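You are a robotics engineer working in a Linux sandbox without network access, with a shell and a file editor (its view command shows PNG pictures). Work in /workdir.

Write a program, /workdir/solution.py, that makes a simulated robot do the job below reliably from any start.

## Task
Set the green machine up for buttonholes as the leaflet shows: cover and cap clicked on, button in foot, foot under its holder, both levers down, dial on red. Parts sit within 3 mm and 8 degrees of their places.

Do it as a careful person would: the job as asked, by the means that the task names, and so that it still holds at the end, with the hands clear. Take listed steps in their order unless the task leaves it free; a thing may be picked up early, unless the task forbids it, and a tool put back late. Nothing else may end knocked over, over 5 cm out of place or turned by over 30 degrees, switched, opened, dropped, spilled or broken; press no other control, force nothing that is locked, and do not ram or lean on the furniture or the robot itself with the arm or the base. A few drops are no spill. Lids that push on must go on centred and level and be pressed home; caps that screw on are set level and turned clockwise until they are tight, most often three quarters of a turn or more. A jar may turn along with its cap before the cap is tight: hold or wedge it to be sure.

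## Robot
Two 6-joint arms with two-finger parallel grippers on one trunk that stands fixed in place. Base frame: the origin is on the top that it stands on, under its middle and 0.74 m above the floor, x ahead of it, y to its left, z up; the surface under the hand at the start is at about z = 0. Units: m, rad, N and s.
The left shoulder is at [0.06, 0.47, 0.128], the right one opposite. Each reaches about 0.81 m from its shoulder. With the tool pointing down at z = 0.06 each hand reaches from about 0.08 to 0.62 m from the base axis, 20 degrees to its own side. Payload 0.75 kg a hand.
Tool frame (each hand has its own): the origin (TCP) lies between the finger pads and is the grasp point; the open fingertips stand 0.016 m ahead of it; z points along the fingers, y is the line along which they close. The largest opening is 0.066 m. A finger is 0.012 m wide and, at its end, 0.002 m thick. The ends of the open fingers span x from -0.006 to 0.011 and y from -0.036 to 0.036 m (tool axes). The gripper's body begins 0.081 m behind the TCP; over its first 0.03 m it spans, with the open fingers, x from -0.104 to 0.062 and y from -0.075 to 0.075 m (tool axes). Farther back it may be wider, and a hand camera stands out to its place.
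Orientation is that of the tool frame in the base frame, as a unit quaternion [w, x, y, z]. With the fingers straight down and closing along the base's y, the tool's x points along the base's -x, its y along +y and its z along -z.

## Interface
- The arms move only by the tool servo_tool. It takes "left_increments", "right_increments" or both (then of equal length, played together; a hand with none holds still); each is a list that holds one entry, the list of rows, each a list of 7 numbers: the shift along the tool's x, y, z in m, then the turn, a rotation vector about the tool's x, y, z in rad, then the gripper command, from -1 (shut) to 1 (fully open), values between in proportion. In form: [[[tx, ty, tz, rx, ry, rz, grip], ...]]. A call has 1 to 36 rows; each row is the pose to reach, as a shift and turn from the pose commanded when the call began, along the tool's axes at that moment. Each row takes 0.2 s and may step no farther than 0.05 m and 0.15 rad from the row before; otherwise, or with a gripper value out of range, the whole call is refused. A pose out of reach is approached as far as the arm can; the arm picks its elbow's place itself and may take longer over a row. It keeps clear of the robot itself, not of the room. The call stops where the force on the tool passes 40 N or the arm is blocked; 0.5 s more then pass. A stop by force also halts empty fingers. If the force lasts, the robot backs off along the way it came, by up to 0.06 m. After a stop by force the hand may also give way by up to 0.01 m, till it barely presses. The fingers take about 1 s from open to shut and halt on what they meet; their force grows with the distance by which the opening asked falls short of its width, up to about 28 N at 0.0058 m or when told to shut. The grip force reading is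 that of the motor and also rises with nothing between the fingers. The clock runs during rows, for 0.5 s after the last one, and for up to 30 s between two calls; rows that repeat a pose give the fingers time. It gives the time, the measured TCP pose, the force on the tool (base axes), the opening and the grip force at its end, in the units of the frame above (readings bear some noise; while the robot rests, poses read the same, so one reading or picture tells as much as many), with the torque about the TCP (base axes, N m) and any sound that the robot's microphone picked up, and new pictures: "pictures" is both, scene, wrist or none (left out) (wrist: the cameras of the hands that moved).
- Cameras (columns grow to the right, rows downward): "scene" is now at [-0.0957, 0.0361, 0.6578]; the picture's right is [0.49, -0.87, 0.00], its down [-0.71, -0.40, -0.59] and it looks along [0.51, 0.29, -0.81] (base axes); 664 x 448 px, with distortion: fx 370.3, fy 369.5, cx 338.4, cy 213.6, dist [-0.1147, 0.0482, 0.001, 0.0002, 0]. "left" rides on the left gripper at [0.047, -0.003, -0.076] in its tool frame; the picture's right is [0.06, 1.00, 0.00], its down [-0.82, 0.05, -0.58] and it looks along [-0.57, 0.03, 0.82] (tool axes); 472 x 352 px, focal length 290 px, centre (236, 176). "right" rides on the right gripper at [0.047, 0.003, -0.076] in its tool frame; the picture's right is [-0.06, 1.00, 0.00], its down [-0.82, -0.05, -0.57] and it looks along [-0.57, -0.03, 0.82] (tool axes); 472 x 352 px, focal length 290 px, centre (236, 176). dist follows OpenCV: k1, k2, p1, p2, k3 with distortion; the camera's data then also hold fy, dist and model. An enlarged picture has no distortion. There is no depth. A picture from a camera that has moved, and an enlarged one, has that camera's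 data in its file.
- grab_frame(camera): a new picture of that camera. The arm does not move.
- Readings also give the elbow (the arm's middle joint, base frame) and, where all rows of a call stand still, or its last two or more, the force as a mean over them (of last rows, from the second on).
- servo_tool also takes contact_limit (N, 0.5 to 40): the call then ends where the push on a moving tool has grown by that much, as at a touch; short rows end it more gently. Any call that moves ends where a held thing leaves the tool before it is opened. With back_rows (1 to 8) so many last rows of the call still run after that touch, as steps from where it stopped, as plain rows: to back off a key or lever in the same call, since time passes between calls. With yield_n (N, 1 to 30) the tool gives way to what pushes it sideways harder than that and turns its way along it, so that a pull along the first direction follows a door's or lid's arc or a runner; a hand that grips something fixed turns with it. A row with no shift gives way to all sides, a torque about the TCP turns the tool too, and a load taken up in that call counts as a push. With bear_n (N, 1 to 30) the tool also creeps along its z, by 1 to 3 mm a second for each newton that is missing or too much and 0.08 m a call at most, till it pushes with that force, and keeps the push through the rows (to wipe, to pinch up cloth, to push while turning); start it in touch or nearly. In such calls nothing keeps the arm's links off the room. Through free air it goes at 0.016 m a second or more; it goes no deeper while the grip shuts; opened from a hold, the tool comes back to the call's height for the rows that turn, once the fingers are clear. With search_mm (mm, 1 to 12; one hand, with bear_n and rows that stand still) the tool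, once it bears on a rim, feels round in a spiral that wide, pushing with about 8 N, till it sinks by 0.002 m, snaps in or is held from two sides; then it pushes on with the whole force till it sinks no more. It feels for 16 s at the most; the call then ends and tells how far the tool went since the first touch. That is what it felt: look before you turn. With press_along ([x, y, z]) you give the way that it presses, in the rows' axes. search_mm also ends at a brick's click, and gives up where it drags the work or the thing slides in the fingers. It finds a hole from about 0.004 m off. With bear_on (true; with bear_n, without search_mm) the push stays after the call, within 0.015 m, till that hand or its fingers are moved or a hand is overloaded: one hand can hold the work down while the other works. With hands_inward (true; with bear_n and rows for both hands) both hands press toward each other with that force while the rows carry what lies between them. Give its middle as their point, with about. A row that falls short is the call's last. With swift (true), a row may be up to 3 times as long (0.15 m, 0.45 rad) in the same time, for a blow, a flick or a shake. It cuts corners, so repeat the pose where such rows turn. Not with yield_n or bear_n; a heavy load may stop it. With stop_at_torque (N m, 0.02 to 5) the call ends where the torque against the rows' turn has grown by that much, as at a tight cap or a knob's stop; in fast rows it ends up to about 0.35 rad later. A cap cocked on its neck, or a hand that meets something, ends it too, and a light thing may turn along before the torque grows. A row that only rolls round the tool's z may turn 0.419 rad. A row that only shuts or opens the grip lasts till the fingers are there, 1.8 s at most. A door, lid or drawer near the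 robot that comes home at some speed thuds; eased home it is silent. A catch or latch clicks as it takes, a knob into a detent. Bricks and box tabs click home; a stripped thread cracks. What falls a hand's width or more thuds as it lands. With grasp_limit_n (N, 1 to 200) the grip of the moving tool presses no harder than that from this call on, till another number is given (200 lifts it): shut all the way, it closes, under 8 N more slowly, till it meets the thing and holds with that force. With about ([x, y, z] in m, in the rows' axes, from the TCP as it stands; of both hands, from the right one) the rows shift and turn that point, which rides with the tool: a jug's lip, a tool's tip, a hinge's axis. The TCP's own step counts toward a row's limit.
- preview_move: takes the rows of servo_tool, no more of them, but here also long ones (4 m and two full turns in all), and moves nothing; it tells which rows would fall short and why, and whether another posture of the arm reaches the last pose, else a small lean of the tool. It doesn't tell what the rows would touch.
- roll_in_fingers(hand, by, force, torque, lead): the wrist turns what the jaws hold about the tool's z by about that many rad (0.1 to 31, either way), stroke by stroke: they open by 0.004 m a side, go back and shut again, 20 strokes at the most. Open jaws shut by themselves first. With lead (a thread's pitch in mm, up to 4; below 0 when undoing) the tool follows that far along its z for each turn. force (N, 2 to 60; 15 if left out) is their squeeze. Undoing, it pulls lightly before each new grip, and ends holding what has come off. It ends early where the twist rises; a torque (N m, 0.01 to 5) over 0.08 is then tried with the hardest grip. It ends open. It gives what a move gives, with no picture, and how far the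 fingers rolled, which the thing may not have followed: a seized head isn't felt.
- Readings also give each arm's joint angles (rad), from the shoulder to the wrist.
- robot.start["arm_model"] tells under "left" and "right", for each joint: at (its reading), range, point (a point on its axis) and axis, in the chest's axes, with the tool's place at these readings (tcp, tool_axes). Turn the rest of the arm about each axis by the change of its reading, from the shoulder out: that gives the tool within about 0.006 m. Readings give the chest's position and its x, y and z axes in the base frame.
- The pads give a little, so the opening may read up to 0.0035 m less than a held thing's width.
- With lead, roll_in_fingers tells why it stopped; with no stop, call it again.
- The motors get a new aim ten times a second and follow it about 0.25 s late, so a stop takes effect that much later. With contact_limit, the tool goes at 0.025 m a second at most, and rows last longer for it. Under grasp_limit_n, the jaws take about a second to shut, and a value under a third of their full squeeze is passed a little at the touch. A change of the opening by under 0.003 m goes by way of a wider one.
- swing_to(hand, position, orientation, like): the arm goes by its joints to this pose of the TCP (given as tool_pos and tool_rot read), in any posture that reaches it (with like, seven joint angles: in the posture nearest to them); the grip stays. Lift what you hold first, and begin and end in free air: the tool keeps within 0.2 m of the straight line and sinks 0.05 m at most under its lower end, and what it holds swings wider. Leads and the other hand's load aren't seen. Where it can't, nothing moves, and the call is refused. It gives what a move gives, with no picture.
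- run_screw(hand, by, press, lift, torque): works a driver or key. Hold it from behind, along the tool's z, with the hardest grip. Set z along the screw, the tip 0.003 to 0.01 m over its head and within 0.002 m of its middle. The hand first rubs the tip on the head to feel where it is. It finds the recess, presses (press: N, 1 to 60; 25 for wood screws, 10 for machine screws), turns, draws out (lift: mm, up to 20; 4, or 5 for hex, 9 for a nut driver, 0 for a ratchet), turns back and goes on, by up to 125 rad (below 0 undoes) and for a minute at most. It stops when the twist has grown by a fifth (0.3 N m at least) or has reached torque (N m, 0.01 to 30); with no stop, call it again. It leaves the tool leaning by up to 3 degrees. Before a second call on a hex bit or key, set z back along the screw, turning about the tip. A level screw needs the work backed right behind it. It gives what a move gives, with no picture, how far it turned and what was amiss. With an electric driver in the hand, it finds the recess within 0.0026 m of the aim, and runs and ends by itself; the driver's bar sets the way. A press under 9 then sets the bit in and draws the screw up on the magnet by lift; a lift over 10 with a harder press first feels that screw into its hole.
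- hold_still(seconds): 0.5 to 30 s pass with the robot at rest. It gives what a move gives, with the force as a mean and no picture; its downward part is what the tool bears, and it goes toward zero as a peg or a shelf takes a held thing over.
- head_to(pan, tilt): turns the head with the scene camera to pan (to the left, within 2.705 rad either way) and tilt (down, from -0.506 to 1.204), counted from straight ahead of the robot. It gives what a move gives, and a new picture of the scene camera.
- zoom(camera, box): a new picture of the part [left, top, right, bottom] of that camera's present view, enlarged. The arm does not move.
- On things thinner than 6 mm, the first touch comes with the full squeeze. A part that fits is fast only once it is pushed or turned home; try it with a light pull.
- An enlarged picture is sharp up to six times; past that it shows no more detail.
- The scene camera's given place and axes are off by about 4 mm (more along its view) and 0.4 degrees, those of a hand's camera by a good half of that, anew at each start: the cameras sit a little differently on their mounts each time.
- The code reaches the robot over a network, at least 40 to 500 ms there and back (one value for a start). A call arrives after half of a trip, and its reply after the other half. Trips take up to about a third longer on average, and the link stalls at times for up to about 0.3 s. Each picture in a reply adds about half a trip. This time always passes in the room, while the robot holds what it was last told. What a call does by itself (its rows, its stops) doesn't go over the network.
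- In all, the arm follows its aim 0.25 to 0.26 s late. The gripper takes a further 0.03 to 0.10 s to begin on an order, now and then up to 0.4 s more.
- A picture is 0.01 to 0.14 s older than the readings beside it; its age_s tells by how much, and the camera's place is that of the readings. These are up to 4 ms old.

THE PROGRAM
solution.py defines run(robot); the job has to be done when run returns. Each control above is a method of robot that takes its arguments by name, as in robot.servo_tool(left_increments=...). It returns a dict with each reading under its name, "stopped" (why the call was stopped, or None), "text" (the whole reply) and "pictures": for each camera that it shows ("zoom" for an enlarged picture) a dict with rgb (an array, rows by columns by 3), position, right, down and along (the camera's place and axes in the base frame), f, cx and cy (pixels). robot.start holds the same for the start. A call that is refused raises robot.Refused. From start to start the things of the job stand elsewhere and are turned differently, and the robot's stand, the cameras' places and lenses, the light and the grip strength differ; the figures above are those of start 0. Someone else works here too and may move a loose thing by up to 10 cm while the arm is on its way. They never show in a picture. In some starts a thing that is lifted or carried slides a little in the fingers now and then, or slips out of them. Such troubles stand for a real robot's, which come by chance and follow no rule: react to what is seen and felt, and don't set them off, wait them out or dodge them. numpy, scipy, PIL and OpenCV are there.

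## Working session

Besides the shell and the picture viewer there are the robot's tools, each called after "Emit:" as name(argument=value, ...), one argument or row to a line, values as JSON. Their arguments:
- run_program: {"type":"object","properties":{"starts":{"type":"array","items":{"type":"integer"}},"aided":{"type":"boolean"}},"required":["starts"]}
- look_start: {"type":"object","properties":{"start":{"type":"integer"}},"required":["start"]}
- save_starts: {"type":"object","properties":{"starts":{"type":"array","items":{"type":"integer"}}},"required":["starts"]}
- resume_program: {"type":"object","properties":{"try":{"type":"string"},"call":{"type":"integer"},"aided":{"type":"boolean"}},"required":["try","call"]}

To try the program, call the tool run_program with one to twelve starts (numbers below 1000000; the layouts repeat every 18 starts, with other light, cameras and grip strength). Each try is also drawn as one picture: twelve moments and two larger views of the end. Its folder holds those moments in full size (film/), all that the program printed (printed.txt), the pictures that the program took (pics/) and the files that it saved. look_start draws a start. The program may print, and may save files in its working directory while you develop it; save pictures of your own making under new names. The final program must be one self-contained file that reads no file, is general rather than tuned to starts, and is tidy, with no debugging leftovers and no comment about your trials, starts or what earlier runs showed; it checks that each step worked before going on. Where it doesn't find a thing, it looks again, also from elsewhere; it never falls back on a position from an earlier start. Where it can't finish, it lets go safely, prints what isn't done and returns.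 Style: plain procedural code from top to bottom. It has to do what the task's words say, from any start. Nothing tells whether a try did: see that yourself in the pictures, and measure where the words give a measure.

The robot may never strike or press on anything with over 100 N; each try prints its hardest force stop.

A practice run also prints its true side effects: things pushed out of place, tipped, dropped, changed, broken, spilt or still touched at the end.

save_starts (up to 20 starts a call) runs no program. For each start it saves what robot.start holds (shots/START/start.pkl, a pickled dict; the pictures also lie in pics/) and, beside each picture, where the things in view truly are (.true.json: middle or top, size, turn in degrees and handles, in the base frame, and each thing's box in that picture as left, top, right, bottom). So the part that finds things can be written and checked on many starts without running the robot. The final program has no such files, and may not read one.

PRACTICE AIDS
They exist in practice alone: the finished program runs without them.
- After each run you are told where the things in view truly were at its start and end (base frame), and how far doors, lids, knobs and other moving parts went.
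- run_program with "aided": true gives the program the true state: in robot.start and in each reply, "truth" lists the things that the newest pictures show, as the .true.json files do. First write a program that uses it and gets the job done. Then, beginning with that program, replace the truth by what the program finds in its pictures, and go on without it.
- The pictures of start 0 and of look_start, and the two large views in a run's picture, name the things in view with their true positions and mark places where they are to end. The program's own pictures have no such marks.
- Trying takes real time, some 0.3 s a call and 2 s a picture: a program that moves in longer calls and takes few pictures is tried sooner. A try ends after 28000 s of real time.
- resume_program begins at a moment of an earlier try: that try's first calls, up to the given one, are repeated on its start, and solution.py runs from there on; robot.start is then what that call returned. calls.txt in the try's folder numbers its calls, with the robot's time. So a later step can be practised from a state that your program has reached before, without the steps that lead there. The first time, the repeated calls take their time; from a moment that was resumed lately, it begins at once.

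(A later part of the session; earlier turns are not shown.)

```bash
cd /workdir; cat mk.sh; wc -l src/*.py; ls dev
```

```text
cat src/[a-y]_*.py dev/base3.py ${1:-dev/t.py} > solution.py
    64 src/a_geom.py
   311 src/b_edges.py
    41 src/c_kin.py
    70 src/d_parts.py
    44 src/e_machine.py
   169 src/f_survey.py
   115 src/g_bulk.py
   371 src/h_move.py
   210 src/i_look.py
   147 src/j_plan.py
   433 src/k_hands.py
   109 src/l_controls.py
    71 src/m_run.py
  2155 total
an1.py
an10.py
an11.py
an12.py
an13.py
an14.py
an2.py
an3.py
an4.py
an5.py
an6.py
an7.py
an8.py
an9.py
ba0.py
base.py
base2.py
base3.py
bt.sh
calib.py
cam2.py
cams0.pkl
col.py
dv.py
ed.py
ev1.py
ev2.py
ev3.py
ev4.py
ev5.py
ev6.py
fake.py
fing.py
foot.py
foot2.py
io_.py
lf.py
mach.pkl
mach.py
mach2.pkl
mach2.py
mach3.pkl
mach3.py
mach4.pkl
mach4.py
mo1.py
mo2.py
mont.py
near.py
o1.py
o2.py
o3.py
parts.py
pl.py
rb1.py
rb2.py
rb3.py
rb4.py
rt.py
sc1.py
sc2.py
sc3.py
scenecams.pkl
selfc.pkl
sv.py
t.py
t1.py
t2.py
t_prev.py
tiles.py
tr.py
tri.py
v1.py
v2.py
vw.py
vz.py
w2.py
why.py
why2.py
```

```bash
cd /workdir; cat src/m_run.py src/k_hands.py
```

```text
# ---------------------------------------------------------------- the job

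STEPS = ['basket', 'bobbin', 'cover', 'cam', 'spindle', 'felt', 'reel', 'cap', 'foot', 'lifter', 'button', 'trip', 'dial']
CONTROLS = {'lifter': lower_lifter, 'trip': lower_trip, 'dial': turn_dial}


def empty_hands():
    for hand, arm in arms.items():
        if arm['load']:
            feel(hand, hand_view(hand), arm['width'] < arm['pick']['width'])
            put_down(hand, [])


def do_step(name, attempt):
    """One attempt at a step. After a trouble the hands are emptied first; after a second one they also take their bearings anew."""
    since = len(sounds)
    try:
        empty_hands()
        if attempt == 2:
            for hand in ('right', 'left'):
                get_bearings(hand)
        if name in CONTROLS:
            CONTROLS[name]()
        else:
            survey()
            install(name)
        done.append(name)
    except Trouble as trouble:
        print('%s: %s' % (name, trouble))
    if name == 'foot' and 'pop' in sounds[since:]:
        print('the cover has come loose')
        done[:] = [step for step in done if step not in ('cover', 'foot')]


def do_steps():
    attempts = dict.fromkeys(STEPS, 0)
    while name := next((name for name in STEPS if name not in done), None):
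        if attempts[name] == 7:
            raise Trouble('the step with the %s kept failing' % name)
        do_step(name, attempts[name])
        attempts[name] += 1


def withdraw():
    """Leaves nothing in the fingers and both hands clear."""
    for hand, arm in arms.items():
        try:
            if arm['load']:
                put_down(hand, [])
        except (Trouble, robot.Refused) as trouble:
            print(trouble)
        try:
            if not arm['load']:
                park(hand)
        except (Trouble, robot.Refused) as trouble:
            print(trouble)


def run(given):
    start_up(given)
    try:
        find_parts(find_fixtures(), PARTS)
        for hand in ('right', 'left'):
            get_bearings(hand)
        things['stands'] = pose(np.r_[(arms['left']['off'] + arms['right']['off'])[6:] / 2, 0])
        do_steps()
    except (Trouble, robot.Refused) as trouble:
        print('Stopped: %s. Not done: %s.' % (trouble, ', '.join(name for name in STEPS if name not in done)))
    withdraw()


# ---------------------------------------------------------------- taking a part

def part_pose(hand):
    return tool_pose(hand) @ arms[hand]['hold']


def spot(hand, name):
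    """Looks at a loose part from near by and puts its pose right, also if it has been moved a little way."""
    view, before = hand_view(hand), things[name]
    if name in LEVELS and 'rest' in things:
        sight(hand, view, 'rest', level_freedoms(things['rest'], 0.003, 0.03))
    for _ in range(2):
        own = level_freedoms(things[name], 0.003, 0.06 if SYMMETRY.get(name, 1) else 0)
        if sight(hand, view, name, own, 0.5, 72 if name in ('basket', 'cam', 'bobbin', 'button') else 0) >= 0.5:
            return
        if things[name] is before:
            find_parts(view, [name], lambda places: np.linalg.norm(places - before[:3, 3], axis=1) < 0.12)
    raise lose(name)


def feel(hand, view, lost=False):
    """Finds how the part lies in the fingers, in which it may have slid or turned."""
    arm, tool = arms[hand], tool_pose(hand)
    name, T, pivot = arm['load'], tool @ arm['gripped'], apply(tool, TIP - 0.003 * Z)
    shape = SHAPES[name]
    spin = freedoms(T[:3, 3], 0, (0, 0, 0.03 if name in KEYED else 0.1 * bool(SYMMETRY[name])), T[:3, :3])
    free = np.hstack([freedoms(pivot, (0.001, 0.0005, 0.001), (0.01, 0.02, 0.005), tool[:3, :3]), spin])
    slips = [(turned(T, tool[:3, 1] * a * DEG, pivot), abs(a) / 250) for a in range(-40, 41, 5)]
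    slips += [(T @ pose(-Z * far * MM), 0.03) for far in range(6, {'spindle': 70, 'reel': 20}.get(name, 0), 6)]
    found, met = fit(view, shape, T, free, 10)[:2]
    for guesses, enough in (([(T, 0)], 0.58), (slips, 0.5)):
        plain = max(shown(view, shape, found), 0.01)
        for guess, doubt in guesses if met < enough or lost else []:
            slid, better = fit(view, shape, guess, free * 3, 30, tries=2)[:2]
            better = better * min(1, shown(view, shape, slid) / plain) - doubt
            if better > max(met + 0.02, 0.48):
                found, met = slid, better
    if met > 0.4:
        arm['hold'] = inv(tool) @ found
    if met > 0.48 and np.dot(gap_between(T, found), (1, 0.03)) > 0.003:
        arm['gripped'] = arm['hold']
    aim_view(hand, view)
    return met


def follow_part(name, grasp, before):
    """A grip that was planned for a part at another pose."""
    return things[name] @ inv(before) @ grasp if name in KEYED else shifted(grasp, (things[name] - before)[:3, 3])


def close_on(hand, name, pick, grasp, gap):
    """Goes down to a grip and shuts the fingers. Tells whether they hold the part; if not, they draw back.
    Fingers that stop too wide have met something lower down, and those that shut too far have passed over the part."""
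    arm = arms[hand]
    settle(hand, backed(grasp, 0.013), 0.0015)
    glide(hand, shifted(grasp, 0.004 * Z), 0.03)
    for again in (True, False):
        come_down(hand, grasp, 0.004, 0.001)
        relax(hand)
        hold = inv(tool_pose(hand)) @ things[name]
        set_gap(hand, 0)
        too_wide = arm['gap'] - pick['width'] + 0.001
        if abs(too_wide) < 0.003:
            hold = shifted(hold, -Y * apply(hold, pick['point'])[1])
            arm.update(load=name, pick=pick, width=pick['width'], hold=hold, gripped=hold)
            rise(hand, 0.004)
            return True
        set_gap(hand, gap)
        rise(hand, 0.005)
        if again:
            nudge(hand, shifted(tool_pose(hand), Z * (-0.003 if too_wide > 0 else 0.002)))
    glide(hand, backed(grasp))
    return False


def take(name, then):
    """Takes a part and lifts it. Gives the hand, and whether it holds the part with one of the wanted grips."""
    for _ in range(6):
        pick = plan_pick(name, then) or make_room(name, then)
        hand, grasp, width, planned = pick['hand'], pick['grasp'], pick['width'], things[name]
        arms[hand]['grip'] = 2 * (width + SPARE_GAP) / WIDEST - 1
        go(hand, backed(grasp))
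        spot(hand, name)
        moved_to = follow_part(name, grasp, planned)
        if np.dot(gap_between(moved_to, grasp), (1, 0.05)) > 0.02 or pick_room(hand, name, moved_to, width) < -0.003:
            continue
        glide(hand, backed(moved_to, 0.022))
        spot(hand, name)
        grasp = follow_part(name, grasp, planned)
        if np.dot(gap_between(moved_to, grasp), (1, 0.05)) < 0.008 and close_on(hand, name, pick, grasp, width + SPARE_GAP):
            glide(hand, shifted(grasp, 0.03 * Z))
            feel(hand, hand_view(hand))
            return hand, pick['fits']
    lose(name)
    raise Trouble('the %s could not be taken' % name)


def make_room(name, then):
    """Moves aside a neighbour that is in the way of every grip on a part. Gives the grip that this frees."""
    near = [other for other in loose_parts() if other in things and 0 < gap_between(things[other], things[name])[0] < 0.13]
    for other in sorted(near, key=lambda other: gap_between(things[other], things[name])[0]):
        place = things.pop(other)
        helps = plan_pick(name, then)
        things[other] = place
        if helps and plan_pick(other, []):
            put_down(take(other, [])[0], [])
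            if pick := plan_pick(name, then):
                return pick
    raise Trouble('no room to take the ' + name)


# ---------------------------------------------------------------- putting it down

def let_go(hand, wider):
    """Opens the fingers and draws them back."""
    arm = arms[hand]
    relax(hand)
    things[arm['load']] = part_pose(hand)
    set_gap(hand, arm['width'] + wider)
    arm['load'] = None
    rise(hand, 0.007)
    glide(hand, backed(tool_pose(hand), 0.038), 0.035)


def put_down(hand, then):
    """Stands the held part on the table, where it can be taken with one of those grips.
    One that has turned too far in the fingers for that is laid down as it hangs."""
    arm = arms[hand]
    name, hold = arm['load'], arm['hold']
    place = stand_for(name, hand, hold, arm['width'], then)
    if place is None:
        hold = inv(tip_pose(arm['pick']['point'] / MM, *arm['pick']['grip'][1:3]))
        place = stand_for(name, hand, hold, arm['width'], [])
    if place is None:
        raise Trouble('no room to put the %s down' % name)

    def over(height):
        T = place @ inv(hold)
        return shifted(T, Z * (height - room_for(moved_balls(T @ arm['hold'], part_balls(name)), []).min()))

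    go(hand, over(0.03))
    if hold is arm['hold'] and feel(hand, hand_view(hand)):
        hold = arm['hold']
    settle(hand, over(0.005), 0.003)
    dip(hand, apply(tool_pose(hand) - over(-0.002), TIP)[2], arm['hold'][:3, 3])
    let_go(hand, SPARE_GAP)
    things[name] = pose(things[name][:3, 3] * (1, 1, 0), Z * yaw_of(things[name]))
    spot(hand, name)


def fetch(name):
    """Takes a part so that it can be put on the machine. Gives the hand."""
    for other in loose_parts() if name == 'cover' else []:
        if other in things and (stands_on(other, name) or other == 'foot' and on_machine(other)):
            put_down(take_back(other) if on_machine(other) else take(other, [])[0], [])
    if on_machine(name):
        return take_back(name)
    for _ in range(4):
        then = fitting_grips(name)
        hand, fits = take(name, then)
        if fits:
            return hand
        put_down(hand, then)
    raise Trouble('no fitting grip on the ' + name)


# ---------------------------------------------------------------- putting it on the machine

def put_room(hand, seat, spare):
    name = arms[hand]['load']
    poses = [tool_at(hand, seat, by) for by in (Z * seat_ways(name)[1], seat_ways(name)[2])]
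    return min(leeway(hand, poses, arms[hand]['width'], [name] + BENEATH.get(name, []), spare), 0)


def seat_for(hand):
    """The held part's seat; a round part is turned as suits the hand."""
    name, heading = arms[hand]['load'], heading_of(inv(arms[hand]['hold']))
    turns = [0] if name in KEYED else dict.fromkeys(way[1] * DEG - heading for way in PLACINGS[name])
    return max((seat_of(name) @ pose(turn=Z * turn) for turn in turns), key=lambda seat: put_room(hand, seat, 0.1) + put_room(hand, seat, 0.03))


def look_round(hand):
    view = hand_view(hand)
    feel(hand, view)
    sight(hand, view, 'machine')
    if arms[hand]['load'] == 'button':
        sight(hand, view, 'foot', level_freedoms(things['foot'], 0.0008, 0.015))


def tool_at(hand, seat, by):
    """The tool's pose that holds the part so far off its seat."""
    return shifted(seat, by) @ inv(arms[hand]['hold'])


def off_seat(hand, seat):
    return (part_pose(hand) - seat)[:3, 3]


def stir(hand, seat, radius, push):
    """Leads the part round in a widening spiral while it bears down."""
    start = shifted(tool_pose(hand), -Z * push)
    start[:2, 3] += (seat - part_pose(hand))[:2, 3]
    shares = np.r_[np.linspace(0.15, 1, 24), np.linspace(0.9, 0, 8)]
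    path = [solve(hand, shifted(start, radius * share * np.array([np.cos(k * 0.8), np.sin(k * 0.8), 0])), 0) for k, share in enumerate(shares)]
    follow(hand, [q for q in path if q is not None], learn=False)


def insert(hand, seat, entry, release):
    """Leads the held part into its hole or onto its pin, and down to where it is let go."""
    name = arms[hand]['load']
    goal, deep = max(release, entry - 0.008), max(entry - 0.005, (entry + release) / 2)
    glide(hand, tool_at(hand, seat, Z * max(entry + 0.009, 0.022 if name == 'basket' else 0)))
    for _ in range(4):
        glide(hand, tool_at(hand, seat, Z * (entry + 0.003)), 0.025)
        look_round(hand)
        point = arms[hand]['hold'][:3, 3]
        drift = dip_step(hand, point, off_seat(hand, seat)[2] - entry)[1]
        settle(hand, tool_at(hand, seat, Z * (entry + 0.003) - drift), 0.0005, point, 0.002)
        dip(hand, off_seat(hand, seat)[2] - goal + 0.002, point)
        if off_seat(hand, seat)[2] > deep:
            stir(hand, seat, 0.003, 0.005)
        if off_seat(hand, seat)[2] < deep:
            break
        rise(hand, 0.005)
        glide(hand, tool_at(hand, seat, Z * (entry + 0.008)), 0.025)
    else:
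        raise Trouble('the %s did not go on' % name)
    if goal > release:
        for level in np.arange(release + 0.005, goal - 0.008, 0.02)[::-1]:
            glide(hand, tool_at(hand, seat, Z * level), 0.03, False)
        glide(hand, tool_at(hand, seat, Z * (release - 0.003)), 0.03, False)


def lay(hand, seat, release, within):
    """Brings the held part just over its place, as exactly as the camera can tell."""
    name = arms[hand]['load']
    glide(hand, tool_at(hand, seat, Z * (release + 0.003)), 0.025)
    for k in range(9):
        look_round(hand)
        if name == 'button':
            seat[:3, 3] = seat_of(name)[:3, 3]
        point = arms[hand]['hold'][:3, 3]
        if k == 0:
            come_down(hand, tool_at(hand, seat, Z * release), 0.0025, 0.0005, point)
        elif np.hypot(*off_seat(hand, seat)[:2]) < within * max(1, k / 4):
            return
        else:
            settle(hand, tool_at(hand, seat, Z * release), 0.0004, point, 0.002)
    raise Trouble('the %s did not come over its place' % name)


def locate(hand, name):
    """Looks where a part that was let go on the machine truly lies, and where it should; None if it does not show."""
    view, shape, seat = hand_view(hand), SHAPES[name], things[name]
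    sight(hand, view, 'machine')
    if name == 'button':
        swivel = freedoms(apply(things['foot'], -34 * MM * X), (0.001, 0.001, 0), (0, 0, 0.07))
        sight(hand, view, 'foot', swivel, starts=80)
        seat[:3, 3] = seat_of(name)[:3, 3]
    if name == 'cover':
        rib = shape['edges'][shape['edges'][:, 2] > 0.01]
        shape = {**shape, 'edges': np.vstack([shape['edges'], rib, rib])}
        view['screens'] = [screen for screen in view['screens'] if screen[0] is not SHAPES[name]]
    found, met = fit(view, shape, seat, freedoms(seat[:3, 3], (0.0015, 0.0015, 0.001), (0.02, 0.02, 0.04)), 16)[:2]
    if met < (0.78 if name == 'cover' else 0.62):
        free = freedoms(seat[:3, 3], (0.005, 0.005, 0.003), (0.15, 0.15, 0.1))
        askew, better = fit(view, shape, seat, free, 55, spread(view, shape, seat, free, 120), 8)[:2]
        if better > max(met + (0.05 if name == 'cover' else 0.15), 0.58):
            found, met = askew, better
    return found if met > 0.47 else None


def seated(hand, name):
    """Whether a part sits as it should. If not, the place where it lies is noted."""
    seat = things[name]
    found = locate(hand, name)
    if found is None:
        go(hand, backed(tool_pose(hand), 0.03))
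        found = locate(hand, name)
    if found is None:
        raise lose(name)
    off = inv(seat) @ found
    most_far, most_turn = {'button': (1.3, 180), 'foot': ((1.7, 2.6), 2.5), 'cover': (0.9, 2)}.get(name, (2.8, 7 if name in KEYED else 180))
    if np.hypot(*off[:2, 3] / most_far) < MM and off[2, 3] < 0.004 and off[2, 2] > np.cos(6 * DEG) and abs(yaw_of(off)) <= most_turn * DEG:
        return True
    things[name] = found
    return False


def back_out(hand, seat):
    """Takes the held part off the machine the way it came."""
    name = arms[hand]['load']
    entry, _, away = seat_ways(name)
    glide(hand, shifted(tool_pose(hand), Z * max(entry + 0.003 - off_seat(hand, seat)[2], 0)), 0.03, False)
    if name == 'foot':
        glide(hand, tool_at(hand, seat, away * (0.27, 0.27, 0.5)), 0.03)
        glide(hand, tool_at(hand, seat, away * (0.3, 0.3, 1)), 0.03)
    glide(hand, tool_at(hand, seat, away) if name == 'foot' else shifted(tool_pose(hand), 0.015 * Z))


def take_back(name):
    """Takes a part off the machine again, with the grip that puts it there. Gives the hand."""
    grip = next(iter(placings(name)), PLACINGS[name][0]) + GRIPS[name]
    hand, heading, lean, point, width = grip
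    pick, gap = {'point': np.array(point) * MM, 'width': width * MM, 'grip': grip}, (width + 7) * MM

    def grasp():
        turn = yaw_of(things[name if name in FLAT_SIDED else 'machine'])
        return tip_pose(apply(things[name], pick['point']) / MM, heading + turn / DEG, lean)

    arms[hand]['grip'] = 2 * gap / WIDEST - 1
    for _ in range(3):
        go(hand, backed(grasp(), 0.04))
        found = locate(hand, name)
        if found is None:
            break
        things[name] = found
        if close_on(hand, name, pick, grasp(), gap):
            back_out(hand, seat_of(name))
            feel(hand, hand_view(hand))
            return hand
    raise lose(name)


def put_on(hand, aside=0):
    """Puts the held part on its place on the machine and looks whether it sits; if not, it is taken up again."""
    name = arms[hand]['load']
    (entry, release, away), on_top = seat_ways(name), seat_of(name)[2, 3] > 0.2
    for tries_left in (3, 2, 1, 0):
        seat = shifted(seat_for(hand), aside)
        toward = unit(tool_at(hand, seat, 0)[:3, 2] * (1, 1, 0))
        go(hand, tool_at(hand, seat, away - toward * on_top * (0.055 if name == 'cam' else 0.04)))
        look_round(hand)
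        if put_room(hand, seat, 0.03) < -0.011:
            raise Trouble('the %s lies askew in the fingers' % name)
        try:
            if name == 'foot':
                # It passes high over the cover's edge, and then low under the holder.
                settle(hand, tool_at(hand, seat, away), 0.002)
                glide(hand, tool_at(hand, seat, away * (0.3, 0.3, 0.9)))
                look_round(hand)
                settle(hand, tool_at(hand, seat, away * (0.27, 0.27, 0.5)), 0.002, height=0.001)
            if name in ('foot', 'button'):
                lay(hand, seat, release, 0.001 if name == 'foot' else 0.0006)
            else:
                insert(hand, seat, entry, release)
        except Trouble:
            if arms[hand]['load']:
                back_out(hand, seat)
            raise
        let_go(hand, SPARE_GAP if on_top else 0.005)
        things[name] = seat
        if seated(hand, name):
            return hand
        if tries_left:
            print('the %s does not sit right and is put on anew' % name)
            hand = take_back(name)
    raise Trouble('the %s does not sit right' % name)


def shift_foot():
    """Takes up the foot, whose pin the holder has missed, and lays it a little farther to the front or to the back."""
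    hand, seat = take_back('foot'), seat_of('foot')
    put_on(hand, -seat[:3, 0] * np.sign(apply(inv(seat), things['foot'][:3, 3])[0] - 0.0005) * 0.001)


def clicked(since):
    """Whether a catch was heard to take since then, and not to come loose again."""
    heard = [sound for sound in sounds[since:] if sound in ('snap', 'click', 'pop')]
    return bool(heard) and heard[-1] != 'pop'


def press_home(hand, name, since):
    """Presses on the middle of a part with the fingertips till its catch takes."""
    top = apply(things[name], Z * CATCHES[name] * MM)
    T = tip_pose(top / MM, heading_of(tool_pose(hand)) / DEG, lean_of(tool_pose(hand)) / DEG)
    for again in (False, True, True):
        if clicked(since) or again and not seated(hand, name):
            break
        set_gap(hand, 0.006)
        glide(hand, shifted(T, 0.014 * Z))
        settle(hand, shifted(T, 0.007 * Z), 0.001)
        for depth in (0.006, 0.013, 0.02, 0.028):
            if not clicked(since):
                glide(hand, shifted(T, -Z * depth), 0.025, False)
        glide(hand, shifted(T, 0.008 * Z), 0.025, False)
        arms[hand]['grip'] = 0.2
        glide(hand, backed(T, 0.04))
    if not clicked(since):
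        raise Trouble('the %s did not click' % name)


def straighten_foot(hand):
    """The foot swivels under its holder at a touch. If it has, the fingertips bear on the button and lead it back."""
    for _ in range(6):
        top = apply(seat_of('button'), 5 * MM * Z)
        aside = things['machine'][:3, 1] * apply(inv(things['machine']), top)[1]
        if np.linalg.norm(aside) < 0.0018:
            return
        T = tip_pose(top / MM, heading_of(tool_pose(hand)) / DEG, lean_of(tool_pose(hand)) / DEG)
        set_gap(hand, 0.006)
        glide(hand, shifted(T, 0.012 * Z))
        settle(hand, shifted(T, 0.006 * Z), 0.001)
        dip(hand, apply(tool_pose(hand) - T, TIP)[2] + 0.004)
        start = shifted(tool_pose(hand), -0.003 * Z)
        follow(hand, line_to(hand, shifted(start, -aside - 0.001 * unit(aside)), 0.002, start) or [arms[hand]['q']], learn=False)
        relax(hand)
        rise(hand, 0.007)
        set_gap(hand, 0.03)
        glide(hand, backed(tool_pose(hand), 0.038))
        locate(hand, 'button')
    print('the foot stands a little askew')


def add_landmark(name):
    """A part on top of the machine helps from now on to see where the machine is."""
    edges = moved(SHAPES[name]['edges'][:56 if name == 'cam' else None], inv(things['machine']) @ things[name])
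    SHAPES['machine'] = {**SHAPES['machine'], 'edges': np.vstack([SHAPES['machine']['edges'], edges])}


def install(name):
    if name not in things:
        raise Trouble('the %s was not found' % name)
    hand, since = fetch(name), len(sounds)
    hand = put_on(hand)
    if name in CATCHES:
        press_home(hand, name, since)
    if name == 'button':
        straighten_foot(hand)
    if name in ('cam', 'spindle', 'felt', 'reel'):
        add_landmark(name)
```

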